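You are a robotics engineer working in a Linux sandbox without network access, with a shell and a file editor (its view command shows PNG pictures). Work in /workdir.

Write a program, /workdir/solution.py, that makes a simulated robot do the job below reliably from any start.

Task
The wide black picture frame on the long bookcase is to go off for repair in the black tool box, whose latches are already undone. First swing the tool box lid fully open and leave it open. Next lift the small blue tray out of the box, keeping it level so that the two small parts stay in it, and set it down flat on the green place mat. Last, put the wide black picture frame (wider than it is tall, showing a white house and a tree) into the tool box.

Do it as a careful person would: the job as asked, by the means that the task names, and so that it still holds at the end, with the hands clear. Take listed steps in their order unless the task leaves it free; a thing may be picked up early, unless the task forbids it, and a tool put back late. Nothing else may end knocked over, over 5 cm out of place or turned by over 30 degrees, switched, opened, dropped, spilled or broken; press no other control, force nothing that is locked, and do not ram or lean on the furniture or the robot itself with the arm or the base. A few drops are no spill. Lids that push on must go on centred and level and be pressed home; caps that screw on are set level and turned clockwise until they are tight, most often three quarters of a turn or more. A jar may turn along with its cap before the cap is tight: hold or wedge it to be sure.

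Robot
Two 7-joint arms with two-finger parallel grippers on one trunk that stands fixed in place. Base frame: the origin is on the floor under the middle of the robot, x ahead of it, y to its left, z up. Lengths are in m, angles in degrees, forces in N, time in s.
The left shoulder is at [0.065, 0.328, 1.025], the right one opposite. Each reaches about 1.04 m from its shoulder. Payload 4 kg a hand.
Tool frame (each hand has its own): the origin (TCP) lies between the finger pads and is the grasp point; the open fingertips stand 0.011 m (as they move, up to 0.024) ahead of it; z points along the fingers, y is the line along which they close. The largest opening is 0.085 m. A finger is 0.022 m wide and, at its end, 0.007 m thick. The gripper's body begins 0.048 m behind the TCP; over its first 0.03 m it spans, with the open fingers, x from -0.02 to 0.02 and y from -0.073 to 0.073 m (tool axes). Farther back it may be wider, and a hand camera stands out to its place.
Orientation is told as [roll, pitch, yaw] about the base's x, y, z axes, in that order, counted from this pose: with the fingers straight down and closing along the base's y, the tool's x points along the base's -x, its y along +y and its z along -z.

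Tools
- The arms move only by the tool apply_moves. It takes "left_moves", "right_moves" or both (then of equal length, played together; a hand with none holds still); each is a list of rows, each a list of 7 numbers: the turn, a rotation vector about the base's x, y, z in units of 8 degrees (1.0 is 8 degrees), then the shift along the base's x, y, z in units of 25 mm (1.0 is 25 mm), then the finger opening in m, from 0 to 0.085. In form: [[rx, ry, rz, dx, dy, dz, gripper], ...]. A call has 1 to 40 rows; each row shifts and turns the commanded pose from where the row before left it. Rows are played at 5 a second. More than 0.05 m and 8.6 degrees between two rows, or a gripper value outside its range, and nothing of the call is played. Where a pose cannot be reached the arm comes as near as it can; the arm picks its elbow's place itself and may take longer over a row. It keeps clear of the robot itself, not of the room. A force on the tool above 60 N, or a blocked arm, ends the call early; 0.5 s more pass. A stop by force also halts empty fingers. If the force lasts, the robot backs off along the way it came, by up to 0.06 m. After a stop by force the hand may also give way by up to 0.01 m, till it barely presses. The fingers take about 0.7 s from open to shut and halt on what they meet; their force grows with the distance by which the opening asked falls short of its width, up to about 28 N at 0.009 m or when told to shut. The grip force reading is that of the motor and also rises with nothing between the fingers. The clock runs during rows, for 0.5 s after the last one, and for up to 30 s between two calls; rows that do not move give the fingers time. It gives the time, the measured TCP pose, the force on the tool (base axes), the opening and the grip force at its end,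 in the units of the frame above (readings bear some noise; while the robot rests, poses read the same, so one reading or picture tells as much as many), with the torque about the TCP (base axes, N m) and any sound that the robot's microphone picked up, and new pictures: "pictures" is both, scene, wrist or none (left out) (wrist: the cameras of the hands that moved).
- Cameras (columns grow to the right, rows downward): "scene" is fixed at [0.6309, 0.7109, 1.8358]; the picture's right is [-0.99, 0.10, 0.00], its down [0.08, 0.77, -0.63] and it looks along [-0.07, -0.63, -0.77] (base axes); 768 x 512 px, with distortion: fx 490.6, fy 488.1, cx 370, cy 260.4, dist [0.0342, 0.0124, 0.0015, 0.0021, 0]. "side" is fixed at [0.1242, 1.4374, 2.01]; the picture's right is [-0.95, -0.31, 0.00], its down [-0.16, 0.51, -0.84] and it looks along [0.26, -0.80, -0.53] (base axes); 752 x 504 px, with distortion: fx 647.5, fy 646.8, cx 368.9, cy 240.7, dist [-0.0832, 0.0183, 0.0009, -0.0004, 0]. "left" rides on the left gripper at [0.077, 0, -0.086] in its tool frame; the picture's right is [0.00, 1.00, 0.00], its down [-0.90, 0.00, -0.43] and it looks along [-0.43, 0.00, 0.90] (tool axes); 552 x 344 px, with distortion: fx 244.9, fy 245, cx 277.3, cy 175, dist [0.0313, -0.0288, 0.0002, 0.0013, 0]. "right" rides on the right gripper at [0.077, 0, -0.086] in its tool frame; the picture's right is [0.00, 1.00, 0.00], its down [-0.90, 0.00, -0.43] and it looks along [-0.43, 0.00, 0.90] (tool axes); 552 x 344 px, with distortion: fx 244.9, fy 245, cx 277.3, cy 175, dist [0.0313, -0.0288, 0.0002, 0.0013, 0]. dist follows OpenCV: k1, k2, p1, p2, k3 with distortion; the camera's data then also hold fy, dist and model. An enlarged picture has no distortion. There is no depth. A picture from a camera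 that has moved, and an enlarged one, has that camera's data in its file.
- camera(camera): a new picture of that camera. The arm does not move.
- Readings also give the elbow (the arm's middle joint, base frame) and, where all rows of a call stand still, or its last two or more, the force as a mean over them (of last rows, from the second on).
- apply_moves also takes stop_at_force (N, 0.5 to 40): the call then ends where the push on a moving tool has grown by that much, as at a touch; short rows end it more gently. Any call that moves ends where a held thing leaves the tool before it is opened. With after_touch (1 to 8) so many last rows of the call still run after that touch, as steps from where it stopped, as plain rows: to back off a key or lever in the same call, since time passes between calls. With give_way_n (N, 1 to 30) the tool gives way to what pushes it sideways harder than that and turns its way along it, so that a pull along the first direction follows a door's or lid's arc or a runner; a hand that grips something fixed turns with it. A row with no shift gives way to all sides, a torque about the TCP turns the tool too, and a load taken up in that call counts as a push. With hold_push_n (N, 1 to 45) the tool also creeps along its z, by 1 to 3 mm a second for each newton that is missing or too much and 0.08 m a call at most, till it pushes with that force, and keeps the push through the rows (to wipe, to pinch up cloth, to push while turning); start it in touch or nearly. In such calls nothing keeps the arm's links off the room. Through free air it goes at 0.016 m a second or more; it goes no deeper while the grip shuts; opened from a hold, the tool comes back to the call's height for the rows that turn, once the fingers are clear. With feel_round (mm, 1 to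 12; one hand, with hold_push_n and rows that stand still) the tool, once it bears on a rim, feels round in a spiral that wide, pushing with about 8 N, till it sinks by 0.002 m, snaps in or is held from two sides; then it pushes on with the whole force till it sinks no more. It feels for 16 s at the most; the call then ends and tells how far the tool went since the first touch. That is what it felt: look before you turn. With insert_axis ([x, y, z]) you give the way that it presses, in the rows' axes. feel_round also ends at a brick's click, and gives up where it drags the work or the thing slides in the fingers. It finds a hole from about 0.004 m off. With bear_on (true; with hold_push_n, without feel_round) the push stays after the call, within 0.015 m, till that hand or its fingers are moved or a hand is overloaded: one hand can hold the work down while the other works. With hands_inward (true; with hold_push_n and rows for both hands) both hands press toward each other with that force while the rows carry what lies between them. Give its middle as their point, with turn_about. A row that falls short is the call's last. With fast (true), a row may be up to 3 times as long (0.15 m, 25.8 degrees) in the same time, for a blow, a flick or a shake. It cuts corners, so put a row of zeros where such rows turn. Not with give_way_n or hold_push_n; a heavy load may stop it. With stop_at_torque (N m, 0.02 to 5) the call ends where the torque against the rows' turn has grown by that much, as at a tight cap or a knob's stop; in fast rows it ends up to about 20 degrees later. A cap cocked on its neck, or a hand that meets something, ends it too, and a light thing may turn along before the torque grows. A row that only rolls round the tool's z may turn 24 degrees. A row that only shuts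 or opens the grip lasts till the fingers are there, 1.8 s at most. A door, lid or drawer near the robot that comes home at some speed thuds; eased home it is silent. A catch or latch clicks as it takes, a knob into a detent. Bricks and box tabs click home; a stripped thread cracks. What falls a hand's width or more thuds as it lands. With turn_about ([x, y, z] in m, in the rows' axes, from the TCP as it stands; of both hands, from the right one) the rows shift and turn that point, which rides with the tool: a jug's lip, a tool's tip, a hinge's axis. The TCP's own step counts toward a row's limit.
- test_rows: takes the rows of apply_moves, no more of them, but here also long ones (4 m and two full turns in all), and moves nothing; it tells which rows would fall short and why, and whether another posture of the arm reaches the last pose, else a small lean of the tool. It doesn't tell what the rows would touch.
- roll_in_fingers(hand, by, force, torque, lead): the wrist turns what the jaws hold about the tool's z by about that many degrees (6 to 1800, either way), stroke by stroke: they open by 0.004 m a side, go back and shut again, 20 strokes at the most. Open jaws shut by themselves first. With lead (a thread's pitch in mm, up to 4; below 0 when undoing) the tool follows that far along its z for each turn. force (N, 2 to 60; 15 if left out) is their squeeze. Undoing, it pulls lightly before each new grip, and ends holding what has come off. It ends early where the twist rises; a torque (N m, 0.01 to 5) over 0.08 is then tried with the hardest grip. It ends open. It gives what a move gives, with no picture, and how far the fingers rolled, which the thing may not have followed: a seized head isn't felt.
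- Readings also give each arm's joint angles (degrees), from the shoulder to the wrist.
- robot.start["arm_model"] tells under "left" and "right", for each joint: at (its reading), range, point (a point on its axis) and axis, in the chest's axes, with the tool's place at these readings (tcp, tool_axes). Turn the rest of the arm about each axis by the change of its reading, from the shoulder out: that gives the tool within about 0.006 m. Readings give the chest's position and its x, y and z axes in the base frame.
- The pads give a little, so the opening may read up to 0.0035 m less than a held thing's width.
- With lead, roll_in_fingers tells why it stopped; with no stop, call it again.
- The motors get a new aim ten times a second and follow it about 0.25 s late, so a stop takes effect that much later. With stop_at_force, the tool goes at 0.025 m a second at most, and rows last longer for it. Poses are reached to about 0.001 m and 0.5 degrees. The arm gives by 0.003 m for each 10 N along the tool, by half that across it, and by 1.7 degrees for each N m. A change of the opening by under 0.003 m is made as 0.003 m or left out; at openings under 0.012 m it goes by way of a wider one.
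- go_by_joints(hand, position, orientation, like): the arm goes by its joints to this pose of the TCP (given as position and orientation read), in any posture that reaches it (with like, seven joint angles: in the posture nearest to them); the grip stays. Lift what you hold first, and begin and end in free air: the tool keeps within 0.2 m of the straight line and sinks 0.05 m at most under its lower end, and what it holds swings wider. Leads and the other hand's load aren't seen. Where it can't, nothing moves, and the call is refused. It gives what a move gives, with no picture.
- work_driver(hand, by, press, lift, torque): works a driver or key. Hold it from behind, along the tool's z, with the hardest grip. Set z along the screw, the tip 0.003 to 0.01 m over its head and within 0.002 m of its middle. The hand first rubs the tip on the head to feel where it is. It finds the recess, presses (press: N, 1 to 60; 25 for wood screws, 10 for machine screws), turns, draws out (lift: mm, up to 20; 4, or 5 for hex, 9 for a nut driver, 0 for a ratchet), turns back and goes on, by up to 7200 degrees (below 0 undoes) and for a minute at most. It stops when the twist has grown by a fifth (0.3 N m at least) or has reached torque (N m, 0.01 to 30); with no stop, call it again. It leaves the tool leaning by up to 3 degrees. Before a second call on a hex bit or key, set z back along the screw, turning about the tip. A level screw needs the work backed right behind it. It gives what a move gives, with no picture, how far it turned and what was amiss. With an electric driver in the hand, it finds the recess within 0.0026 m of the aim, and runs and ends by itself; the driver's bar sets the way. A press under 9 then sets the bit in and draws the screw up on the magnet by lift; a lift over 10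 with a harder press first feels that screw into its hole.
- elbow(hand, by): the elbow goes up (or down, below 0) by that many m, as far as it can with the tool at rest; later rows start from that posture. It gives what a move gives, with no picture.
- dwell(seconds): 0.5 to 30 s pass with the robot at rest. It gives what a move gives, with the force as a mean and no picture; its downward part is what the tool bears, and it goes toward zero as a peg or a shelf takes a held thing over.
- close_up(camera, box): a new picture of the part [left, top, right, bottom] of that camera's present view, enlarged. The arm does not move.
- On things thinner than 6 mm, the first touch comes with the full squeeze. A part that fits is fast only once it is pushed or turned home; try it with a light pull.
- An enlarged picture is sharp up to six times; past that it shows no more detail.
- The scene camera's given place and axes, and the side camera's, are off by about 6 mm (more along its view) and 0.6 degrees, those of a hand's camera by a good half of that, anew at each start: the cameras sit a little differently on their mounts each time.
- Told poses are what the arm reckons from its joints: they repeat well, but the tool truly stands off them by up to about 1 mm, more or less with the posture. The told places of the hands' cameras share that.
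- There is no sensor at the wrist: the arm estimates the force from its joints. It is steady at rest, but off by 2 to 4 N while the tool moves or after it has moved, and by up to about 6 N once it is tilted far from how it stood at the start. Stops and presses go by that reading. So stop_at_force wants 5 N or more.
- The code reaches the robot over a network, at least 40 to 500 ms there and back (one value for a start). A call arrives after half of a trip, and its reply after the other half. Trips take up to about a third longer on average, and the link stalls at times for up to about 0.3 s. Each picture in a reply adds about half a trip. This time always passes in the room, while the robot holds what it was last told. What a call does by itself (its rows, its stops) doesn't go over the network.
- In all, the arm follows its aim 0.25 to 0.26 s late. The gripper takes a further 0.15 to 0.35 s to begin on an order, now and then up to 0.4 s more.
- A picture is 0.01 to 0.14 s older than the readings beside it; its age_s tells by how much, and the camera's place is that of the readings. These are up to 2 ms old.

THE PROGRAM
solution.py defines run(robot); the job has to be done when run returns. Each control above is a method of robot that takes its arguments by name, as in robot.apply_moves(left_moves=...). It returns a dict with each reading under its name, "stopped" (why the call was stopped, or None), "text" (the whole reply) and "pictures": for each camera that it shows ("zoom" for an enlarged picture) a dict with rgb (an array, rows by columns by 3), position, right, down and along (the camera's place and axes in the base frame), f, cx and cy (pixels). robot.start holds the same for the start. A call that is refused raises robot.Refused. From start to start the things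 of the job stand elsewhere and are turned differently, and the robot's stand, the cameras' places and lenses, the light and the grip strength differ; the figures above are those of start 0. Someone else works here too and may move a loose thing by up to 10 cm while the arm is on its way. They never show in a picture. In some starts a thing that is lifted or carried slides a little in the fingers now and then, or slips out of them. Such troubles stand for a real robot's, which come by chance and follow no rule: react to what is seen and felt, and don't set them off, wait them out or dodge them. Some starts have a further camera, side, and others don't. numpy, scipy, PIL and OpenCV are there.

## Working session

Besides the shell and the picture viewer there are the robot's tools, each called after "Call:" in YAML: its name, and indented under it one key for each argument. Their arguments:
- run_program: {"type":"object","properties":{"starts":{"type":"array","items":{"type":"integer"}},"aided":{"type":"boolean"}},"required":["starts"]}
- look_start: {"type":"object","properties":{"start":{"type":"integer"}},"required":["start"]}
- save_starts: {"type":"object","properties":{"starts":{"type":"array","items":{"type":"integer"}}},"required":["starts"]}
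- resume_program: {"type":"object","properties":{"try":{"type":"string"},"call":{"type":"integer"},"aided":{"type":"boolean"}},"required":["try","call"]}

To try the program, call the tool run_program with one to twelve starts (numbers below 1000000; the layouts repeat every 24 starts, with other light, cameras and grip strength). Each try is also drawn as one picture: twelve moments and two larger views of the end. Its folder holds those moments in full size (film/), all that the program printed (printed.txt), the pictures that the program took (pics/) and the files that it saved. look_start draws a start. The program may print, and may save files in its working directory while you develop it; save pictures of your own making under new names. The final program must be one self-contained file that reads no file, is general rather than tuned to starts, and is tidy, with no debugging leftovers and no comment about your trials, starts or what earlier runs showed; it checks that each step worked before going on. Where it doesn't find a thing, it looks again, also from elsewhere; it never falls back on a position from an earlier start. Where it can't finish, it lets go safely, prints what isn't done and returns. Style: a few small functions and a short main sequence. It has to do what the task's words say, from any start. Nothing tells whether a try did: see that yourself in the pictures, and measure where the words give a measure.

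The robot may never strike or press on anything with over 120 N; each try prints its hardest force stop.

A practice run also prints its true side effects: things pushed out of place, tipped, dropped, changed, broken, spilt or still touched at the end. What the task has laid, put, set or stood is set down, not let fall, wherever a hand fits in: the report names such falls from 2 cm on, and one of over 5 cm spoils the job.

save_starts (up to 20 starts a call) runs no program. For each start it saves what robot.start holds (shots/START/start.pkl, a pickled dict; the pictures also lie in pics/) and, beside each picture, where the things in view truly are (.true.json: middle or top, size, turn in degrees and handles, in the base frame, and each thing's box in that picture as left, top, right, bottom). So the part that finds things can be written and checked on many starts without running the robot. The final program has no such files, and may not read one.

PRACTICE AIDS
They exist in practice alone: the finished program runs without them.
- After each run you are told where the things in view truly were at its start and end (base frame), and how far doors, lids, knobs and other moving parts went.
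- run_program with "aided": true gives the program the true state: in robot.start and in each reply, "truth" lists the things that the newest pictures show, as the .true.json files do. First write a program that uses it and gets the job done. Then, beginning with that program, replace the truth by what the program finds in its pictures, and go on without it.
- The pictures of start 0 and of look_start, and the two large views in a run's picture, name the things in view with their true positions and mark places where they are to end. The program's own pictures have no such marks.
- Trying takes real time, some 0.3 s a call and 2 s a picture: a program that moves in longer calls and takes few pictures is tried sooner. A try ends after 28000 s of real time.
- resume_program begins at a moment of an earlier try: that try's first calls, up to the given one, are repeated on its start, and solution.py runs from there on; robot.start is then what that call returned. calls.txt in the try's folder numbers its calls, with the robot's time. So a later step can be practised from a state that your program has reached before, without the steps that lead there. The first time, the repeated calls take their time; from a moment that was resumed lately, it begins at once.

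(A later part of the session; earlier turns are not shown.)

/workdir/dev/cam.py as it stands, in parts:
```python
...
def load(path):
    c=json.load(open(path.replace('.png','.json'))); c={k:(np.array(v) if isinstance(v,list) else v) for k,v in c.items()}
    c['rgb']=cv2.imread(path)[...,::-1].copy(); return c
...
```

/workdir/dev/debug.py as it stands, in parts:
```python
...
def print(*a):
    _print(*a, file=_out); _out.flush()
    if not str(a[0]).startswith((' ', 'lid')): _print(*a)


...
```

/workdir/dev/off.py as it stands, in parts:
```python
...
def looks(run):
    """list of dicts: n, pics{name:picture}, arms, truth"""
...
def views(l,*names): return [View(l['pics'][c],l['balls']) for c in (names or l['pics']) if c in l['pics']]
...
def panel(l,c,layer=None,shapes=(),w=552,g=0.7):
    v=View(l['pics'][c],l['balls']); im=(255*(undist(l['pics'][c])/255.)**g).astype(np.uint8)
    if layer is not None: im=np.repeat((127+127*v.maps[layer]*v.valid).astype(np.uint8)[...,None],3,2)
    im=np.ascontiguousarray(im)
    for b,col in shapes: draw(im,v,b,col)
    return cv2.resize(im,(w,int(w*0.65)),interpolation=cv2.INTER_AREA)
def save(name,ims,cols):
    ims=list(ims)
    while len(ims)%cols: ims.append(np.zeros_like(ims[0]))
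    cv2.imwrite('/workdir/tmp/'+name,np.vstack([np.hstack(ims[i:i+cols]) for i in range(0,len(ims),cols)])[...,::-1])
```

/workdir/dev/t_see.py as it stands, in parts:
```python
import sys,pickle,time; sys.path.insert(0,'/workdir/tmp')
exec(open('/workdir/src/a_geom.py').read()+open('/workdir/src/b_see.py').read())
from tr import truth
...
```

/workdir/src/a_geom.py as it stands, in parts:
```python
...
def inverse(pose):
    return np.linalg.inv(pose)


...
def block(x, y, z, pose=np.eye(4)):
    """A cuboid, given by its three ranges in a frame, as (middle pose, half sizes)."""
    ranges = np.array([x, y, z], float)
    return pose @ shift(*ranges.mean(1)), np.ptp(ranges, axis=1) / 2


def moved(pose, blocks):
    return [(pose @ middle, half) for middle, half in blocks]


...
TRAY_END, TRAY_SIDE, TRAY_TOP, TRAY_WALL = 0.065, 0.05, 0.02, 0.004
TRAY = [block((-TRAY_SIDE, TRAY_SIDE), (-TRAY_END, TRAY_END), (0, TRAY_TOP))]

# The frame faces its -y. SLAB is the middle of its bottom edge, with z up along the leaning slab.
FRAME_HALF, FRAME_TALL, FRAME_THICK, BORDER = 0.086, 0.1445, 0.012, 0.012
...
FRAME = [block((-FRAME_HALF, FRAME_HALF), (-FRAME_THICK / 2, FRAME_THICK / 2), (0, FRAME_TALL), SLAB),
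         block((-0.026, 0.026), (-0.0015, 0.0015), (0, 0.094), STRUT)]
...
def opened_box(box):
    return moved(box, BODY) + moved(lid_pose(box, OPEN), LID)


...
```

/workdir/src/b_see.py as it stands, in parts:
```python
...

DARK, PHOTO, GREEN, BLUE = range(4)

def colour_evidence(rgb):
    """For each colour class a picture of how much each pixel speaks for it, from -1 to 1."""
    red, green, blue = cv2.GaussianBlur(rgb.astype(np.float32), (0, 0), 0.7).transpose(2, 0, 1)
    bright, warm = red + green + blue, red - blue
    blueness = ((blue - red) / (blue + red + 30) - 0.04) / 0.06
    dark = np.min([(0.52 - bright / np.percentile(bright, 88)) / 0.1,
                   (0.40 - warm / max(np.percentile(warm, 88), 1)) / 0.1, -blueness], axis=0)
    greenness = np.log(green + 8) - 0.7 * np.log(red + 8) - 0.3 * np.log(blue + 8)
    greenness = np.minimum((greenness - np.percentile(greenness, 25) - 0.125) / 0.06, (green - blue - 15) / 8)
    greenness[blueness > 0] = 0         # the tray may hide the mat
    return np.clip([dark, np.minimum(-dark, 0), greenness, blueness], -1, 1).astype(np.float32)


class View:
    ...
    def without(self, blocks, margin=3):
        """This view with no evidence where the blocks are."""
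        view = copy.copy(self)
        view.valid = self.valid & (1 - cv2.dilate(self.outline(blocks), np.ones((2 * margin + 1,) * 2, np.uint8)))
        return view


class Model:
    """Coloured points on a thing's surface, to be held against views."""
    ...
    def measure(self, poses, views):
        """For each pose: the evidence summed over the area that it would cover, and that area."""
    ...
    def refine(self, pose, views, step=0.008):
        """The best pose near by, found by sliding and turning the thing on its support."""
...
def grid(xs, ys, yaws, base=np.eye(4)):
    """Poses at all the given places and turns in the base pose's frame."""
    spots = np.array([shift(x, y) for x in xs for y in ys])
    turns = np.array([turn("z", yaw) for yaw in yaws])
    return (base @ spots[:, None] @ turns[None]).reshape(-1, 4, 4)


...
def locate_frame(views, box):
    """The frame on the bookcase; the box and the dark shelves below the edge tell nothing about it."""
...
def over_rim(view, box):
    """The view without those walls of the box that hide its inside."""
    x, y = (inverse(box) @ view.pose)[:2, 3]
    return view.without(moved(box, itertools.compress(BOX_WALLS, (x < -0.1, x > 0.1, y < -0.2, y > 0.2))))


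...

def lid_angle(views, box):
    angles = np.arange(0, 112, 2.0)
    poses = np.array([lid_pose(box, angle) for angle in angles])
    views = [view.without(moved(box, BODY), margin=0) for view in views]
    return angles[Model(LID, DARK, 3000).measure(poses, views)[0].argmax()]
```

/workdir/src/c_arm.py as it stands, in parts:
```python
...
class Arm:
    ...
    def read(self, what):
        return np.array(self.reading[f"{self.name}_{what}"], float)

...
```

```bash
cd /workdir && for s in 1 11 20; do echo == $s; grep -v '^  #' runs/012_start$s/log.txt | cut -c1-200; done
```

```text
== 1
 * box at [685.  10. 930.] yaw 0.2 ERR [4.5 0.  0.  0.2] match 0.91 4.1s
 * cell box at [680.  11. 930.] yaw 0.2 ERR [-0.5  1.   0.   0.2]
 * cell box at [679.  11. 930.] yaw 0.2 ERR [-1.4  1.   0.   0.2]
 * lid 102.0 100.0
 * mat at [677. 342. 930.] yaw 1.2 ERR [-2.8  2.   0.   1.2] match 0.83 1.4s
 * tray at [685.  16. 934.] yaw 2.5 ERR [3.  4.6 0.  2.5] match 0.82 3.2s
 * tray at [684.  13. 934.] yaw 0.7 ERR [1.6 1.6 0.  0.8] match 0.87 2.4s
 * confirm tray [-0.5 -0.5] 0.7499999999999998 [0.8]
      held [('label dis', [-1.0, -63.0, -21.0], 0)]
      held [('label dis', [-1.0, -62.0, -22.0], 0)]
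      held [('label dis', [61.0, -17.0, -25.0], 2)]
      held [('label dis', [61.0, -16.0, -31.0], 5)]
      held [('label dis', [60.0, -17.0, -28.0], 2)]
      held [('label dis', [61.0, -17.0, -28.0], 1)]
 * tray at [679. 340. 933.] yaw 76.2 ERR [ 1.1 -1.   0.  -0.8] match 0.78 3.2s
 * mat at [677. 340. 930.] yaw 1.2 ERR [-2.8  0.5  0.   1.2] match 0.49 1.8s
 * frame at [ 662. -316.  930.] yaw 70.5 ERR [ 0.9  6.1  0.  -0.5] match 0.89 11.5s
 * frame at [ 657. -319.  930.] yaw 71.0 ERR [-4.1  2.9  0.   0. ] match 0.88 11.5s
 * confirm frame [1.  0.5] 1.500000000000001 [0.9]
      held [('picture f', [4.0, -2.0, -67.0], 0)]
      held [('picture f', [3.0, -2.0, -67.0], 1)]
      held [('picture f', [5.0, -1.0, -71.0], 2)]
      held [('picture f', [5.0, -1.0, -71.0], 2)]
      held [('picture f', [4.0, -1.0, -71.0], 2)]
      held [('picture f', [5.0, -1.0, -71.0], 2)]
      held [('picture f', [4.0, -2.0, -70.0], 0)]
 * frame at [459. 728. 930.] yaw 56.0 ERR [-220.2  777.9   -4.   -14. ] match 0.72 15.0s
stow_frame: the frame is still on the bookcase
 * frame at [459. 728. 930.] yaw 56.0 ERR [-220.2  777.9   -4.   -14. ] match 0.72 13.4s
 * frame at [463. 475. 930.] yaw -93.2 ERR [-216.4  525.4   -4.  -163.2] match 0.03 11.9s
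stow_frame: the frame is not where it was
 * frame at [456. 783. 930.] yaw 53.2 ERR [-222.7  833.4   -4.   -16.8] match 0.68 12.9s
 * frame at [457. 587. 930.] yaw -77.0 ERR [-221.8  636.9   -4.  -147. ] match 0.48 12.3s
 * frame at [526. 493. 930.] yaw 172.8 ERR [-152.5  543.4   -4.   102.8] match 0.13 10.8s
stow_frame: the frame is not where it was
 * frame at [457. 760. 930.] yaw 55.0 ERR [-222.1  810.4   -4.   -15. ] match 0.66 13.0s
 * frame at [440. 648. 930.] yaw -40.8 ERR [-238.6  698.    -4.  -110.8] match 0.49 14.3s
 * frame at [747. 136. 930.] yaw -179.8 ERR [ 67.6 185.6  -4.  110.2] match 0.00 9.0s
stow_frame: the frame is not where it was
Not done: put the frame in the box
== 11
 * box at [635.  54. 930.] yaw -0.7 ERR [ 4.5 -6.5  0.  -0.8] match 0.92 4.1s
 * cell box at [634.  62. 930.] yaw -1.5 ERR [ 4.   2.   0.  -1.5]
 * cell box at [632.  62. 930.] yaw -1.5 ERR [-1.4  1.   0.  -0.9]
 * lid 106.0 100.0
 * mat at [627. 393. 930.] yaw 1.0 ERR [-3.  3.  0.  1.] match 0.84 2.1s
 * tray at [638.  65. 934.] yaw 2.2 ERR [2.4 0.2 0.  3.2] match 0.82 2.4s
 * tray at [639.  65. 934.] yaw -0.8 ERR [ 2.9 -0.3  0.   0.2] match 0.86 3.6s
 * confirm tray [-0.5  0. ] 0.5 [0.9]
      held [('label dis', [-4.0, -63.0, -22.0], 0)]
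      held [('label dis', [-4.0, -63.0, -22.0], 0)]
      held [('label dis', [63.0, -1.0, -22.0], 1)]
      held [('label dis', [63.0, -1.0, -22.0], 0)]
      held [('label dis', [63.0, -1.0, -22.0], 0)]
 * tray at [629. 392. 933.] yaw 91.2 ERR [2.2 1.4 0.  0.2] match 0.81 3.7s
 * mat at [628. 393. 930.] yaw 0.7 ERR [-2.5  3.   0.   0.8] match 0.50 2.1s
 * frame at [ 755. -290.  930.] yaw 151.0 ERR [ 1.3 -2.3  0.  -1. ] match 0.80 11.7s
 * frame at [ 754. -288.  930.] yaw 151.8 ERR [-0.4 -0.1  0.  -0.2] match 0.92 10.8s
 * confirm frame [-0.5  0.5] 0.24999999999999803 [1.]
      held [('picture f', [4.0, 3.0, -66.0], 0)]
      held [('picture f', [3.0, 3.0, -66.0], 0)]
      held [('picture f', [2.0, 4.0, -66.0], 1)]
      held [('picture f', [-3.0, 3.0, -66.0], 0)]
      held [('picture f', [-2.0, 2.0, -66.0], 0)]
      held [('picture f', [-3.0, 3.0, -66.0], 0)]
 * frame at [804. -54. 930.] yaw 93.5 ERR [ 172.8  -56.8   -4.  -144.5] match 0.50 13.0s
stow_frame: the frame is still on the bookcase
 * frame at [804. -53. 930.] yaw 92.8 ERR [ 173.3  -56.3   -4.  -145.2] match 0.50 12.4s
stow_frame: no way to the frame was found
 * frame at [810. -54. 930.] yaw 88.7 ERR [ 178.8  -57.3   -4.  -149.2] match 0.55 12.5s
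stow_frame: no way to the frame was found
 * frame at [811. -55. 930.] yaw 88.0 ERR [ 179.8  -58.3   -4.  -150. ] match 0.55 12.3s
stow_frame: no way to the frame was found
Not done: put the frame in the box
== 20
 * box at [ 490. -473.  930.] yaw -44.5 ERR [2.  1.  0.  0.5] match 0.93 4.2s
 * cell box at [ 490. -473.  930.] yaw -44.8 ERR [1.5 0.5 0.  0.2]
 * cell box at [ 488. -472.  930.] yaw -44.8 ERR [0.1 1.9 0.  0.2]
 * lid 102.0 100.0
 * mat at [ 715. -240.  930.] yaw -45.5 ERR [-6.5  0.3  0.  -0.5] match 0.87 2.2s
 * tray at [ 491. -474.  934.] yaw -43.8 ERR [-0.6  1.6  0.   0.2] match 0.88 2.4s
 * tray at [ 493. -473.  934.] yaw -44.5 ERR [ 1.3  2.8  0.  -0.5] match 0.88 3.0s
 * confirm tray [0. 0.] 0.9999999999999992 [0.8]
      held [('label dis', [-42.0, -46.0, -22.0], 0)]
      held [('label dis', [-42.0, -47.0, -23.0], 0)]
      held [('label dis', [46.0, -42.0, -27.0], 1)]
      held [('label dis', [46.0, -43.0, -26.0], 1)]
      held [('label dis', [46.0, -43.0, -27.0], 2)]
      held [('label dis', [46.0, -43.0, -26.0], 0)]
 * tray at [ 716. -236.  933.] yaw 43.7 ERR [-0.5  2.6  0.  -1.3] match 0.71 3.6s
 * mat at [ 713. -239.  930.] yaw -46.3 ERR [-8.5  1.3  0.  -1.2] match 0.46 2.2s
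 * frame at [ 189. -840.  930.] yaw -49.5 ERR [-5.  -7.3  0.  -2.5] match 0.65 12.6s
 * frame at [ 192. -832.  930.] yaw -47.8 ERR [-1.5  0.6  0.  -0.8] match 0.77 10.2s
 * confirm frame [ 8. -4.] 0.0 [0.8]
      held [('picture f', [-1.0, -2.0, -64.0], 0)]
      held [('picture f', [-2.0, -2.0, -64.0], 1)]
      held [('picture f', [-2.0, -3.0, -64.0], 0)]
      held [('picture f', [5.0, -3.0, -72.0], 1)]
      held [('picture f', [5.0, -3.0, -73.0], 1)]
      held [('picture f', [4.0, -3.0, -72.0], 0)]
      held [('picture f', [4.0, -3.0, -72.0], 0)]
 * frame at [ 587. -746.  930.] yaw 43.2 ERR [  76.4 -294.5   -4.    -1.8] match 0.46 15.2s
stow_frame: the frame is still on the bookcase
 * frame at [ 579. -755.  930.] yaw 44.0 ERR [  67.8 -303.3   -4.    -1. ] match 0.47 14.7s
stow_frame: no way to the frame was found
 * frame at [ 585. -749.  930.] yaw 44.0 ERR [  73.9 -297.5   -4.    -1. ] match 0.47 14.4s
stow_frame: no way to the frame was found
 * frame at [ 577. -756.  930.] yaw 43.7 ERR [  66.3 -304.3   -4.    -1.3] match 0.48 13.7s
stow_frame: no way to the frame was found
Not done: put the frame in the box
```

```bash
cd /workdir && cat > tmp/i1.py <<'E'
import sys; sys.path.insert(0,'/workdir/dev')
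from off import *
L=looks('runs/012_start9'); d={l['n']:l for l in L}
ims=[panel(d[72],'left'),panel(d[99],'left'),panel(d[106],'left')]
for r in ('1','11','20'):
    L=looks('runs/012_start'+r); 
    k=[l for l in L if 'scene' in l['pics']]
    l=k[-1]; vs=views(l); box=l['T']['box']
    f,m=locate_frame(vs,box); print(r,f[:3,3],m)
    M=Model(FRAME,frame_colours,3000)
    sup=[M.measure(f[None],[v.without(opened_box(box))]) for v in vs]; print(list(l['pics']),[(round(s[0][0]*1000,1),round(s[1][0]*1000,1)) for s in sup])
    c=list(l['pics'])[int(np.argmax([s[0][0] for s in sup]))]
    ims.append(panel(l,c,None,[(moved(f,FRAME),(255,0,0)),(opened_box(box),(0,255,0))]))
save('i1.png',ims,3)
E
python3 tmp/i1.py
```

```text
1 [0.7 0.1 0.9] 0.0
['scene', 'right', 'left', 'side'] [(np.float64(0.0), np.float64(0.0)), (np.float64(0.0), np.float64(0.0)), (np.float64(0.0), np.float64(0.0)), (np.float64(0.0), np.float64(0.0))]
11 [ 0.8 -0.1  0.9] 0.5463118589371223
['scene', 'right', 'left', 'side'] [(np.float64(0.0), np.float64(0.0)), (np.float64(4.3), np.float64(7.0)), (np.float64(0.0), np.float64(0.0)), (np.float64(0.0), np.float64(0.0))]
20 [ 0.6 -0.8  0.9] 0.3270149406703606
['scene', 'right', 'left', 'side'] [(np.float64(0.5), np.float64(0.7)), (np.float64(0.0), np.float64(0.0)), (np.float64(0.0), np.float64(0.0)), (np.float64(0.0), np.float64(0.0))]
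```

View /workdir/tmp/i1.png

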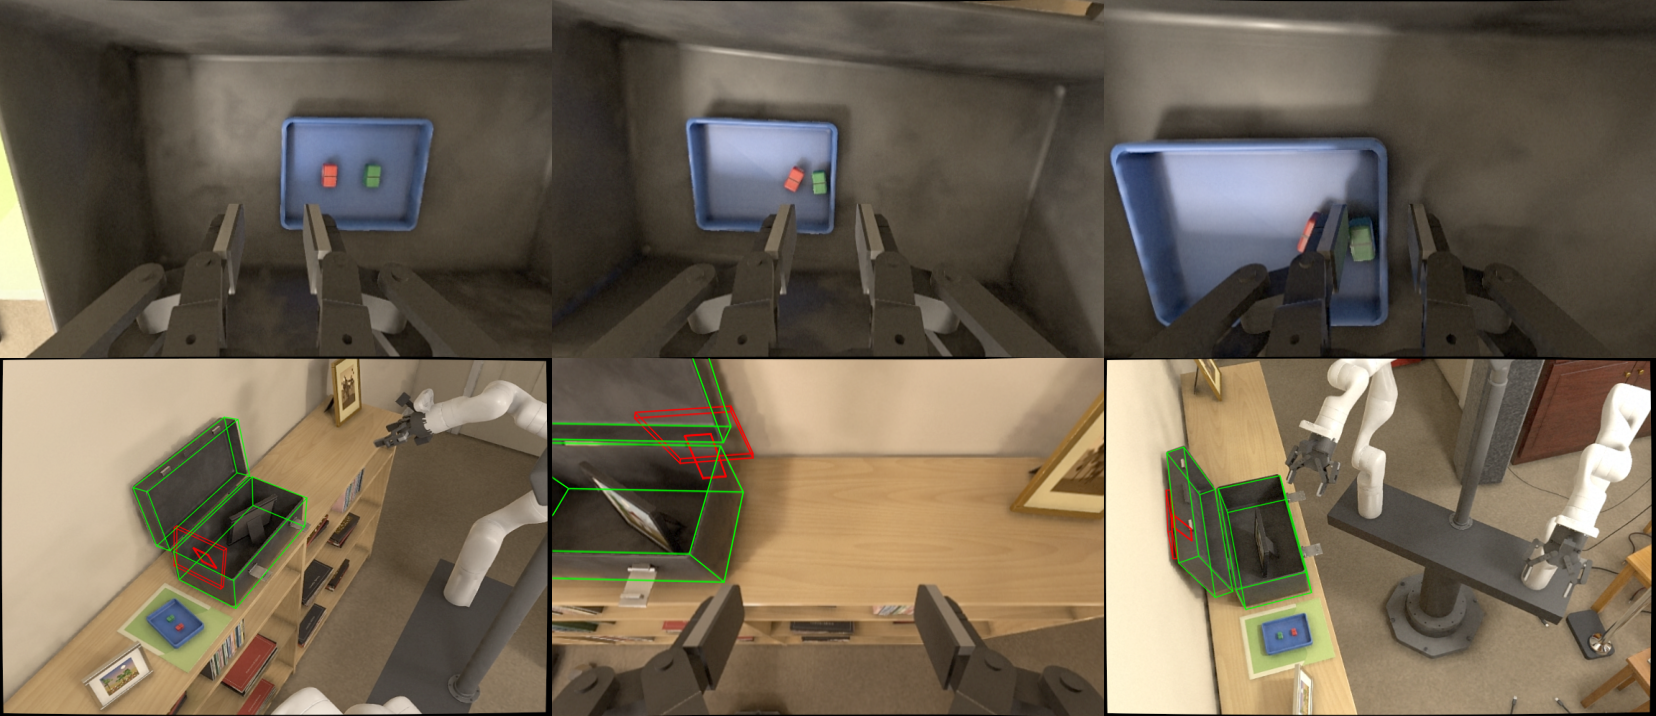

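```bash
cd /workdir && cat > tmp/i2.py <<'E'
import sys; sys.path.insert(0,'/workdir/dev')
from off import *
L=pickle.load(open('runs/012_start9/log.pkl','rb'))
for t in L[99][2]['truth']:
    if t['name'] in('fader cap','label dish'): print(t)
for t in L[72][2]['truth']+L[73][2]['truth']+L[74][2]['truth']:
    if t['name'] in('fader cap','label dish'): print(t)
print(L[81][2]['text'][:1500])
d={l['n']:l for l in looks('runs/012_start9')}
for n in (72,99):
    im=d[n]['pics']['left']['rgb']
    for name,p in {72:dict(r=(329,175),g=(373,175),b=(350,205)),99:dict(r=(242,180),g=(267,182),b=(200,170))}[n].items(): print(n,name,im[p[1]-2:p[1]+3,p[0]-2:p[0]+3].mean((0,1)))
E
python3 tmp/i2.py
```

```text
{'name': 'label dish', 'centre': [0.645, 0.137, 0.944], 'size': [0.13, 0.1, 0.02], 'yaw': -86.0, 'tilt': 0, 'foot_top_z': [0.934, 0.954]}
{'name': 'fader cap', 'centre': [0.645, 0.086, 0.944], 'size': [0.012, 0.02, 0.012], 'yaw': -79.0, 'tilt': 0, 'foot_top_z': [0.938, 0.95]}
{'name': 'fader cap', 'centre': [0.646, 0.11, 0.944], 'size': [0.012, 0.02, 0.012], 'yaw': -113.0, 'tilt': 0, 'foot_top_z': [0.938, 0.95]}
{'name': 'label dish', 'centre': [0.65, 0.071, 0.944], 'size': [0.13, 0.1, 0.02], 'yaw': -90.0, 'tilt': 0, 'foot_top_z': [0.934, 0.954]}
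{'name': 'fader cap', 'centre': [0.649, 0.091, 0.944], 'size': [0.012, 0.02, 0.012], 'yaw': -90.0, 'tilt': 0, 'foot_top_z': [0.938, 0.95]}
{'name': 'fader cap', 'centre': [0.65, 0.051, 0.944], 'size': [0.012, 0.02, 0.012], 'yaw': -90.0, 'tilt': 0, 'foot_top_z': [0.938, 0.95]}
{'name': 'label dish', 'centre': [0.65, 0.071, 0.944], 'size': [0.13, 0.1, 0.02], 'yaw': -90.0, 'tilt': 0, 'foot_top_z': [0.934, 0.954]}
{'name': 'fader cap', 'centre': [0.649, 0.091, 0.944], 'size': [0.012, 0.02, 0.012], 'yaw': -90.0, 'tilt': 0, 'foot_top_z': [0.938, 0.95]}
{'name': 'fader cap', 'centre': [0.65, 0.051, 0.944], 'size': [0.012, 0.02, 0.012], 'yaw': -90.0, 'tilt': 0, 'foot_top_z': [0.938, 0.95]}
{'name': 'label dish', 'centre': [0.65, 0.071, 0.944], 'size': [0.13, 0.1, 0.02], 'yaw': -90.0, 'tilt': 0, 'foot_top_z': [0.934, 0.954]}
{'name': 'fader cap', 'centre': [0.649, 0.091, 0.944], 'size': [0.012, 0.02, 0.012], 'yaw': -90.0, 'tilt': 0, 'foot_top_z': [0.938, 0.95]}
{'name': 'fader cap', 'centre': [0.65, 0.051, 0.944], 'size': [0.012, 0.02, 0.012], 'yaw': -90.0, 'tilt': 0, 'foot_top_z': [0.938, 0.95]}
time: 155.9
left_position: [0.6366, 0.1446, 1.0912]
left_orientation: [0.1, 10.0, -179.8]
left_contact_force: [1.9, -0.8, 0.0]
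left_wrist_torque: [0.22, 0.36, 0.05]
left_opening: 0.0
left_gripper_force: 32.2
left_joint angles: [14.6, 35.6, -11.1, 49.9, 10.3, 85.8, -23.2]
left_elbow: [0.2969, 0.2739, 1.368]
right_position: [0.4152, -0.3314, 1.2603]
right_orientation: [0.4, 51.8, -179.8]
right_contact_force: [-0.3, 1.2, 1.8]
right_wrist_torque: [0.07, 0.42, -0.15]
right_opening: 0.0853
right_gripper_force: 0.1
right_joint angles: [-0.7, -28.0, 0.0, 107.9, -0.5, 48.3, 0.9]
right_elbow: [-0.1369, -0.3332, 1.3961]
left joints allow a turn about the tool's z of: [210.0, -170.0]
chest position: [-0.0002, 0.0, 1.0246]
chest axes: [[1.0, 0.0, 0.0], [0.0, 1.0, 0.0], [0.0, 0.0, 1.0]]
stopped in row 12 (left hand): the held thing left the tool; the commanded pose is now the measured one
72 r [207.   72.7  55.2]
72 g [ 68.6 109.9  56. ]
72 b [47.9 54.  70.6]
99 r [189.9  75.   62.8]
99 g [ 89.6 132.7  76.6]
99 b [ 88.1  95.7 120.9]
```

```bash
cd /workdir && python3 - <<'E'
def sub(p,a,b):
    s=open(p).read(); assert a in s,(p,a); open(p,'w').write(s.replace(a,b))
sub('src/a_geom.py','''TRAY = [block((-TRAY_SIDE, TRAY_SIDE), (-TRAY_END, TRAY_END), (0, TRAY_TOP))]
''','''TRAY = [block((-TRAY_SIDE, TRAY_SIDE), (-TRAY_END, TRAY_END), (0, TRAY_TOP))]
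PART = [block((-0.008, 0.008), (-0.008, 0.008), (TRAY_WALL, 0.016))]
''')
sub('src/b_see.py','DARK, PHOTO, GREEN, BLUE = range(4)','DARK, PHOTO, GREEN, BLUE, VIVID = range(5)')
sub('src/b_see.py','''    greenness = np.log(green + 8) - 0.7 * np.log(red + 8) - 0.3 * np.log(blue + 8)
''','''    over_red, over_blue = np.log((green + 8) / (red + 8)), np.log((green + 8) / (blue + 8))
    greenness = 0.7 * over_red + 0.3 * over_blue
''')
sub('src/b_see.py','''    return np.clip([dark, np.minimum(-dark, 0), greenness, blueness], -1, 1).astype(np.float32)
''','''    vivid = np.maximum((-over_red - 0.4) / 0.2, (np.minimum(over_red, over_blue) - 0.12) / 0.1)
    return np.clip([dark, np.minimum(-dark, 0), greenness, blueness, vivid], -1, 1).astype(np.float32)
''')
sub('src/b_see.py','''def lid_angle(''','''def locate_parts(views, tray):
    """The small red and green parts that lie in the tray."""
    spots = grid(np.arange(-0.04, 0.041, 0.002), np.arange(-0.056, 0.057, 0.002), [0], tray)
    match, parts = Model(PART, VIVID, 150).match(spots, views, 0.0001), []
    while match.max() > 0:
        parts.append(spots[match.argmax()])
        match[np.linalg.norm(spots[:, :3, 3] - parts[-1][:3, 3], axis=1) < 0.013] = -1
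    return parts


def lid_angle(''')
E
cat > tmp/i3.py <<'E'
import sys; sys.path.insert(0,'/workdir/dev')
from off import *
for run in sys.argv[1:]:
  for l in looks(run):
    T=l['T']
    if 'tray' not in T or len(l['pics'])<3: continue
    vs=[over_rim(v,T['box']) for v in views(l)]
    tray=Model(TRAY,BLUE,3000).refine(T['tray'],vs)
    p=locate_parts(vs,tray); M=Model(PART,VIVID,150)
    print(run[-8:],l['n'],'tray',(T['tray'][:2,3]*100).round(),[((inverse(tray)@q)[:2,3]*1000,round(M.match(q,vs,0.0001)[0],2)) for q in p])
E
python3 tmp/i3.py runs/012_start{9,1,20} | sed 's/array//g;s/np.float64//g' | cut -c1-170
```

```text
2_start9 56 tray [65.  7.] [(([ 2., 20.]), (0.41)), (([ -0., -20.]), (0.13))]
2_start9 60 tray [65.  7.] [(([ 2., 20.]), (0.41)), (([  2., -20.]), (0.16))]
2_start9 65 tray [65.  7.] [(([ 0., 22.]), (0.38)), (([ -2., -18.]), (0.07))]
2_start9 72 tray [65.  7.] [(([-0., 18.]), (0.48)), (([ -2., -20.]), (0.36))]
2_start9 87 tray [64. 14.] [(([  2., -32.]), (0.33)), (([ -2., -48.]), (0.17))]
2_start9 92 tray [64. 14.] [(([  0., -28.]), (0.4)), (([ -6., -50.]), (0.15))]
2_start9 99 tray [64. 14.] [(([ -4., -48.]), (0.52)), (([  0., -26.]), (0.5))]
2_start9 113 tray [65. 13.] [(([  2., -20.]), (0.33))]
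2_start9 118 tray [65. 13.] [(([  0., -22.]), (0.35))]
2_start9 125 tray [65. 13.] [(([  0., -18.]), (0.43)), (([ -6., -56.]), (0.25))]
2_start9 139 tray [64. 13.] [(([  0., -20.]), (0.31))]
2_start9 144 tray [64. 13.] [(([ -2., -22.]), (0.38))]
2_start9 151 tray [64. 13.] [(([  0., -16.]), (0.43)), (([ -4., -52.]), (0.24))]
2_start1 25 tray [68.  1.] [(([-2., 20.]), (0.24))]
2_start1 29 tray [68.  1.] [(([ 0., 20.]), (0.26))]
2_start1 34 tray [68.  1.] [(([-4., 18.]), (0.18))]
2_start1 41 tray [68.  1.] [(([ 0., 18.]), (0.43)), (([  0., -20.]), (0.23))]
2_start1 60 tray [68. 34.] [(([ 0., 18.]), (0.52)), (([  0., -24.]), (0.0))]
2_start1 64 tray [68. 34.] [(([ 0., 18.]), (0.52))]
2_start1 72 tray [68. 34.] [(([ 0., 20.]), (0.49)), (([  0., -16.]), (0.01))]
2_start1 93 tray [68. 34.] [(([ 0., 18.]), (0.48)), (([  0., -24.]), (0.02))]
2_start1 97 tray [68. 34.] [(([ 0., 18.]), (0.48)), (([  0., -24.]), (0.01))]
2_start1 105 tray [68. 34.] [(([ 2., 22.]), (0.28))]
2_start1 113 tray [68. 34.] [(([ 0., 20.]), (0.53))]
2_start1 121 tray [68. 34.] [(([ 2., 22.]), (0.29))]
2_start1 127 tray [68. 34.] [(([ 4., 20.]), (0.38)), (([-12.,  20.]), (0.11)), (([  6., -18.]), (0.0))]
2_start1 135 tray [68. 34.] [(([ 0., 20.]), (0.56)), (([  0., -24.]), (0.06))]
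2_start1 143 tray [68. 34.] [(([ 2., 22.]), (0.28))]
2_start1 149 tray [68. 34.] [(([ 0., 20.]), (0.44)), (([-6.,  8.]), (0.11))]
_start20 25 tray [ 49. -48.] [(([-2., 18.]), (0.48))]
_start20 29 tray [ 49. -48.] [(([-2., 18.]), (0.48))]
_start20 34 tray [ 49. -48.] [(([-2., 18.]), (0.56)), (([ -2., -20.]), (0.3))]
_start20 41 tray [ 49. -48.] [(([ 0., 18.]), (0.54)), (([  0., -22.]), (0.39))]
_start20 60 tray [ 72. -24.] [(([-2., 20.]), (0.37))]
_start20 64 tray [ 72. -24.] [(([-2., 20.]), (0.38))]
_start20 72 tray [ 72. -24.] [(([ 2., 24.]), (0.36))]
_start20 93 tray [ 72. -24.] [(([ 0., 20.]), (0.4))]
_start20 97 tray [ 72. -24.] [(([ 0., 22.]), (0.4))]
_start20 105 tray [ 72. -24.] [(([-2., 18.]), (0.38)), (([  2., -22.]), (0.01))]
_start20 113 tray [ 72. -24.] [(([-2., 20.]), (0.4)), (([ -2., -20.]), (0.01))]
```

```bash
cd /workdir && python3 - <<'E'
def sub(p,a,b):
    s=open(p).read(); assert a in s,(p,a); open(p,'w').write(s.replace(a,b))
sub('src/b_see.py','DARK, PHOTO, GREEN, BLUE, VIVID = range(5)','DARK, PHOTO, GREEN, BLUE = range(4)')
sub('src/b_see.py','''    over_red, over_blue = np.log((green + 8) / (red + 8)), np.log((green + 8) / (blue + 8))
    greenness = 0.7 * over_red + 0.3 * over_blue
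''','''    greenness = np.log(green + 8) - 0.7 * np.log(red + 8) - 0.3 * np.log(blue + 8)
''')
sub('src/b_see.py','''    vivid = np.maximum((-over_red - 0.4) / 0.2, (np.minimum(over_red, over_blue) - 0.12) / 0.1)
    return np.clip([dark, np.minimum(-dark, 0), greenness, blueness, vivid], -1, 1).astype(np.float32)
''','''    return np.clip([dark, np.minimum(-dark, 0), greenness, blueness], -1, 1).astype(np.float32)
''')
s=open('src/b_see.py').read(); i=s.index('def locate_parts'); j=s.index('def lid_angle')
s=s[:i]+'''def locate_parts(views, tray):
    """The small parts in the tray: the places where its blue floor is covered."""
    seen = Model(TRAY, BLUE, 3000).refine(tray, views, 0.004)
    spots = grid(np.arange(-0.038, 0.039, 0.002), np.arange(-0.054, 0.055, 0.002), [0])
    match, parts = Model(PART, BLUE, 150).match(seen @ spots, views, 0.0001), []
    while match.min() < -0.1:
        parts.append(spots[match.argmin()])
        match[np.linalg.norm(spots[:, :3, 3] - parts[-1][:3, 3], axis=1) < 0.013] = 1
    return parts


'''+s[j:]
open('src/b_see.py','w').write(s)
E
cat > tmp/i3.py <<'E'
import sys; sys.path.insert(0,'/workdir/dev')
from off import *
for run in sys.argv[1:]:
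  for l in looks(run):
    T=l['T']
    if 'tray' not in T or len(l['pics'])<3: continue
    h='right' if run.endswith('20') else 'left'
    vs=[over_rim(v,T['box']) for v in views(l,h)]
    M=Model(TRAY,BLUE,3000); tray=M.refine(T['tray'],vs,0.004); sup,ext=M.measure(tray[None],vs)
    p=locate_parts(vs,T['tray']); M=Model(PART,BLUE,150)
    print(run[-8:],l['n'],'tray',(T['tray'][:2,3]*100).round(),'ext %.3f'%ext[0],*['%s %.2f'%(q[:2,3]*1000,M.match(tray@q,vs,0.0001)[0]) for q in p])
E
python3 tmp/i3.py runs/012_start{9,1,20,11} | cut -c1-170
```

```text
2_start9 56 tray [65.  7.] ext 0.029 [-2. 22.] -0.80
2_start9 60 tray [65.  7.] ext 0.029 [ 2. 20.] -0.79
2_start9 65 tray [65.  7.] ext 0.028 [ 0. 20.] -0.76 [-14.  20.] -0.39
2_start9 72 tray [65.  7.] ext 0.209 [-2. 20.] -0.72 [-38.  32.] -0.44 [ -2. -24.] -0.19
2_start9 87 tray [64. 14.] ext 0.031 [ -2. -30.] -0.70 [  0. -44.] -0.29
2_start9 92 tray [64. 14.] ext 0.028 [ -4. -28.] -0.70 [-22. -24.] -0.32
2_start9 99 tray [64. 14.] ext 0.213 [  0. -28.] -0.85 [-38. -18.] -0.77 [ -4. -48.] -0.61
2_start9 113 tray [65. 13.] ext 0.032 [  0. -20.] -0.76
2_start9 118 tray [65. 13.] ext 0.029 [ -2. -20.] -0.67 [-18. -18.] -0.14
2_start9 125 tray [65. 13.] ext 0.216 [ -2. -18.] -0.76 [-38. -16.] -0.61 [ -6. -52.] -0.40
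2_start9 139 tray [64. 13.] ext 0.030 [  0. -20.] -0.71
2_start9 144 tray [64. 13.] ext 0.028 [ -2. -18.] -0.71 [-16. -16.] -0.56 [-28.  -8.] -0.22
2_start9 151 tray [64. 13.] ext 0.213 [  0. -18.] -0.81 [-38. -14.] -0.71 [ -6. -52.] -0.31
2_start1 25 tray [68.  1.] ext 0.021 [-2. 22.] -0.56
2_start1 29 tray [68.  1.] ext 0.021 [ 0. 20.] -0.52
2_start1 34 tray [68.  1.] ext 0.019 [-10.  22.] -0.72 [ 2. 16.] -0.22
2_start1 41 tray [68.  1.] ext 0.195 [ 0. 18.] -0.63
2_start1 60 tray [68. 34.] ext 0.047 [ 0. 18.] -0.70
2_start1 64 tray [68. 34.] ext 0.047 [ 0. 18.] -0.69
2_start1 72 tray [68. 34.] ext 0.047 [ 0. 18.] -0.68
2_start1 93 tray [68. 34.] ext 0.047 [-2. 20.] -0.70
2_start1 97 tray [68. 34.] ext 0.047 [-2. 20.] -0.70
2_start1 105 tray [68. 34.] ext 0.000
2_start1 113 tray [68. 34.] ext 0.047 [ 0. 20.] -0.76
2_start1 121 tray [68. 34.] ext 0.000
2_start1 127 tray [68. 34.] ext 0.000
2_start1 135 tray [68. 34.] ext 0.047 [ 2. 20.] -0.73
2_start1 143 tray [68. 34.] ext 0.000
2_start1 149 tray [68. 34.] ext 0.019 [ 2. 24.] -0.60 [-4. 12.] -0.38
_start20 25 tray [ 49. -48.] ext 0.030 [ 0. 18.] -0.92 [12. 10.] -0.83 [0. 4.] -0.72 [-32. -42.] -0.61 [-14. -12.] -0.54 [-26. -30.] -0.41 [26. 12.] -0.39 [-38. -54.] -0.
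_start20 29 tray [ 49. -48.] ext 0.030 [ 2. 14.] -0.92 [18. 12.] -0.77 [-32. -42.] -0.61 [-14. -12.] -0.54 [-26. -30.] -0.46 [-4.  2.] -0.44 [-10.  20.] -0.26 [32. 16.] -
_start20 34 tray [ 49. -48.] ext 0.067 [-2. 20.] -0.78
_start20 41 tray [ 49. -48.] ext 0.206 [-2. 18.] -0.65
_start20 60 tray [ 72. -24.] ext 0.042 [-2. 20.] -0.71
_start20 64 tray [ 72. -24.] ext 0.042 [-2. 20.] -0.67
_start20 72 tray [ 72. -24.] ext 0.000
_start20 93 tray [ 72. -24.] ext 0.042 [-2. 20.] -0.75
_start20 97 tray [ 72. -24.] ext 0.042 [-2. 20.] -0.75
_start20 105 tray [ 72. -24.] ext 0.042 [-2. 22.] -0.67
_start20 113 tray [ 72. -24.] ext 0.042 [-2. 20.] -0.71
_start11 25 tray [64.  6.] ext 0.031 [ 0. 20.] -0.81
_start11 29 tray [64.  6.] ext 0.031 [ 0. 20.] -0.80
_start11 34 tray [64.  6.] ext 0.031 [-4. 22.] -0.77
_start11 41 tray [64.  6.] ext 0.206 [-2. 22.] -0.81 [ -2. -20.] -0.38
_start11 59 tray [63. 39.] ext 0.051 [ 0. 20.] -0.78
_start11 63 tray [63. 39.] ext 0.051 [ 0. 20.] -0.78
_start11 71 tray [63. 39.] ext 0.051 [ 0. 20.] -0.76
_start11 91 tray [63. 39.] ext 0.051 [ 0. 20.] -0.74
_start11 95 tray [63. 39.] ext 0.051 [ 0. 20.] -0.73
_start11 103 tray [63. 39.] ext 0.051 [ 0. 20.] -0.76
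_start11 111 tray [63. 39.] ext 0.051 [ 0. 18.] -0.72
```

```bash
cd /workdir && python3 - <<'E'
def sub(p,a,b):
    s=open(p).read(); assert a in s,(p,a); open(p,'w').write(s.replace(a,b))
sub('src/b_see.py','DARK, PHOTO, GREEN, BLUE = range(4)','DARK, PHOTO, GREEN, BLUE, VIVID = range(5)')
sub('src/b_see.py','''    greenness = np.log(green + 8) - 0.7 * np.log(red + 8) - 0.3 * np.log(blue + 8)
''','''    over_red, over_blue = np.log((green + 8) / (red + 8)), np.log((green + 8) / (blue + 8))
    greenness = 0.7 * over_red + 0.3 * over_blue
''')
sub('src/b_see.py','''    return np.clip([dark, np.minimum(-dark, 0), greenness, blueness], -1, 1).astype(np.float32)
''','''    vivid = np.maximum((-over_red - 0.2) / 0.15, (over_red + over_blue - 0.06) / 0.15)
    return np.clip([dark, np.minimum(-dark, 0), greenness, blueness, vivid], -1, 1).astype(np.float32)
''')
s=open('src/b_see.py').read(); i=s.index('def locate_parts'); j=s.index('def lid_angle')
s=s[:i]+'''def locate_parts(views, tray):
    """Where the small red and green parts lie, in the tray's frame."""
    seen = Model(TRAY, BLUE, 3000).refine(tray, views, 0.004)
    spots = grid(np.arange(-0.04, 0.041, 0.002), np.arange(-0.056, 0.057, 0.002), [0])
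    match, parts = Model(PART, VIVID, 150).match(seen @ spots, views, 0.0001), []
    while match.max() > 0.1:
        parts.append(spots[match.argmax()])
        match[np.linalg.norm(spots[:, :3, 3] - parts[-1][:3, 3], axis=1) < 0.015] = -1
    return parts


'''+s[j:]
open('src/b_see.py','w').write(s)
sub('tmp/i3.py','Model(PART,BLUE,150)','Model(PART,VIVID,150)')
E
python3 tmp/i3.py runs/012_start{9,1,20,11} | cut -c1-150 | grep -v 'ext 0.000'
```

```text
2_start9 56 tray [65.  7.] ext 0.029 [  0. -20.] 0.80 [-2. 22.] 0.77
2_start9 60 tray [65.  7.] ext 0.029 [  0. -20.] 0.80 [ 2. 20.] 0.77
2_start9 65 tray [65.  7.] ext 0.028 [  0. -20.] 0.82 [ 0. 20.] 0.81 [-16.  22.] 0.35 [-16. -22.] 0.26
2_start9 72 tray [65.  7.] ext 0.209 [ -2. -22.] 0.73 [-2. 20.] 0.70
2_start9 87 tray [64. 14.] ext 0.031 [ -2. -52.] 0.82 [ -2. -30.] 0.70
2_start9 92 tray [64. 14.] ext 0.028 [ -6. -52.] 0.89 [ -4. -28.] 0.72 [-22. -50.] 0.58 [-22. -24.] 0.35
2_start9 99 tray [64. 14.] ext 0.213 [ -4. -50.] 0.88 [ -2. -26.] 0.72
2_start9 113 tray [65. 13.] ext 0.032 [ -4. -56.] 0.78 [  0. -20.] 0.74
2_start9 118 tray [65. 13.] ext 0.029 [ -6. -56.] 0.89 [ -2. -20.] 0.71 [-22. -54.] 0.50 [-18. -18.] 0.15
2_start9 125 tray [65. 13.] ext 0.216 [ -2. -18.] 0.67 [ -4. -54.] 0.67
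2_start9 139 tray [64. 13.] ext 0.030 [ -4. -56.] 0.86 [  2. -20.] 0.70
2_start9 144 tray [64. 13.] ext 0.028 [ -6. -54.] 0.86 [ -2. -18.] 0.73 [-22. -52.] 0.68 [-18. -14.] 0.52
2_start9 151 tray [64. 13.] ext 0.213 [  0. -18.] 0.68 [ -6. -52.] 0.63
2_start1 25 tray [68.  1.] ext 0.021 [ -2. -18.] 0.77 [-2. 22.] 0.63
2_start1 29 tray [68.  1.] ext 0.021 [ -2. -18.] 0.79 [-2. 20.] 0.60
2_start1 34 tray [68.  1.] ext 0.019 [ -4. -20.] 0.77 [-10.  22.] 0.73 [ 6. 18.] 0.18 [-14.  -8.] 0.18
2_start1 41 tray [68.  1.] ext 0.195 [  0. -20.] 0.71 [ 0. 18.] 0.66
2_start1 60 tray [68. 34.] ext 0.047 [  0. -20.] 0.85 [ 0. 18.] 0.78
2_start1 64 tray [68. 34.] ext 0.047 [  0. -20.] 0.84 [ 0. 18.] 0.77
2_start1 72 tray [68. 34.] ext 0.047 [  0. -20.] 0.87 [ 0. 18.] 0.76
2_start1 93 tray [68. 34.] ext 0.047 [  0. -20.] 0.85 [-2. 20.] 0.77
2_start1 97 tray [68. 34.] ext 0.047 [  0. -20.] 0.85 [-2. 20.] 0.77
2_start1 113 tray [68. 34.] ext 0.047 [ -2. -18.] 0.82 [ 0. 20.] 0.82
2_start1 135 tray [68. 34.] ext 0.047 [  2. -20.] 0.86 [ 0. 20.] 0.82
2_start1 149 tray [68. 34.] ext 0.019 [ 2. 24.] 0.69 [-8. 12.] 0.39
_start20 25 tray [ 49. -48.] ext 0.030 [-2. 20.] 0.80 [8. 8.] 0.33
_start20 29 tray [ 49. -48.] ext 0.030 [ 0. 18.] 0.78 [14. 10.] 0.17
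_start20 34 tray [ 49. -48.] ext 0.067 [ -2. -20.] 0.87 [-2. 20.] 0.82
_start20 41 tray [ 49. -48.] ext 0.206 [  0. -22.] 0.69 [-2. 18.] 0.68
_start20 60 tray [ 72. -24.] ext 0.042 [ -4. -20.] 0.78 [-2. 20.] 0.77
_start20 64 tray [ 72. -24.] ext 0.042 [ -4. -20.] 0.81 [-2. 20.] 0.74
_start20 93 tray [ 72. -24.] ext 0.042 [-2. 20.] 0.79 [ -2. -20.] 0.78
_start20 97 tray [ 72. -24.] ext 0.042 [-2. 20.] 0.80 [ -2. -20.] 0.77
_start20 105 tray [ 72. -24.] ext 0.042 [ -2. -18.] 0.79 [-4. 20.] 0.72
_start20 113 tray [ 72. -24.] ext 0.042 [ -4. -20.] 0.79 [-2. 20.] 0.78
_start11 25 tray [64.  6.] ext 0.031 [ 0. 20.] 0.82 [ -2. -20.] 0.77
_start11 29 tray [64.  6.] ext 0.031 [ 0. 20.] 0.81 [ -2. -20.] 0.77
_start11 34 tray [64.  6.] ext 0.031 [-4. 20.] 0.84 [ -4. -20.] 0.84 [-20. -16.] 0.17
_start11 41 tray [64.  6.] ext 0.206 [-2. 22.] 0.75 [ -2. -18.] 0.74
_start11 59 tray [63. 39.] ext 0.051 [  2. -20.] 0.89 [ 0. 20.] 0.85
_start11 63 tray [63. 39.] ext 0.051 [  2. -20.] 0.89 [ 0. 20.] 0.84
_start11 71 tray [63. 39.] ext 0.051 [  2. -20.] 0.86 [ 0. 20.] 0.82
_start11 91 tray [63. 39.] ext 0.051 [  0. -20.] 0.86 [ 0. 20.] 0.81
_start11 95 tray [63. 39.] ext 0.051 [  2. -20.] 0.87 [ 0. 20.] 0.81
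_start11 103 tray [63. 39.] ext 0.051 [  2. -20.] 0.86 [ 0. 20.] 0.82
_start11 111 tray [63. 39.] ext 0.051 [  0. -20.] 0.86 [ 0. 20.] 0.79
```

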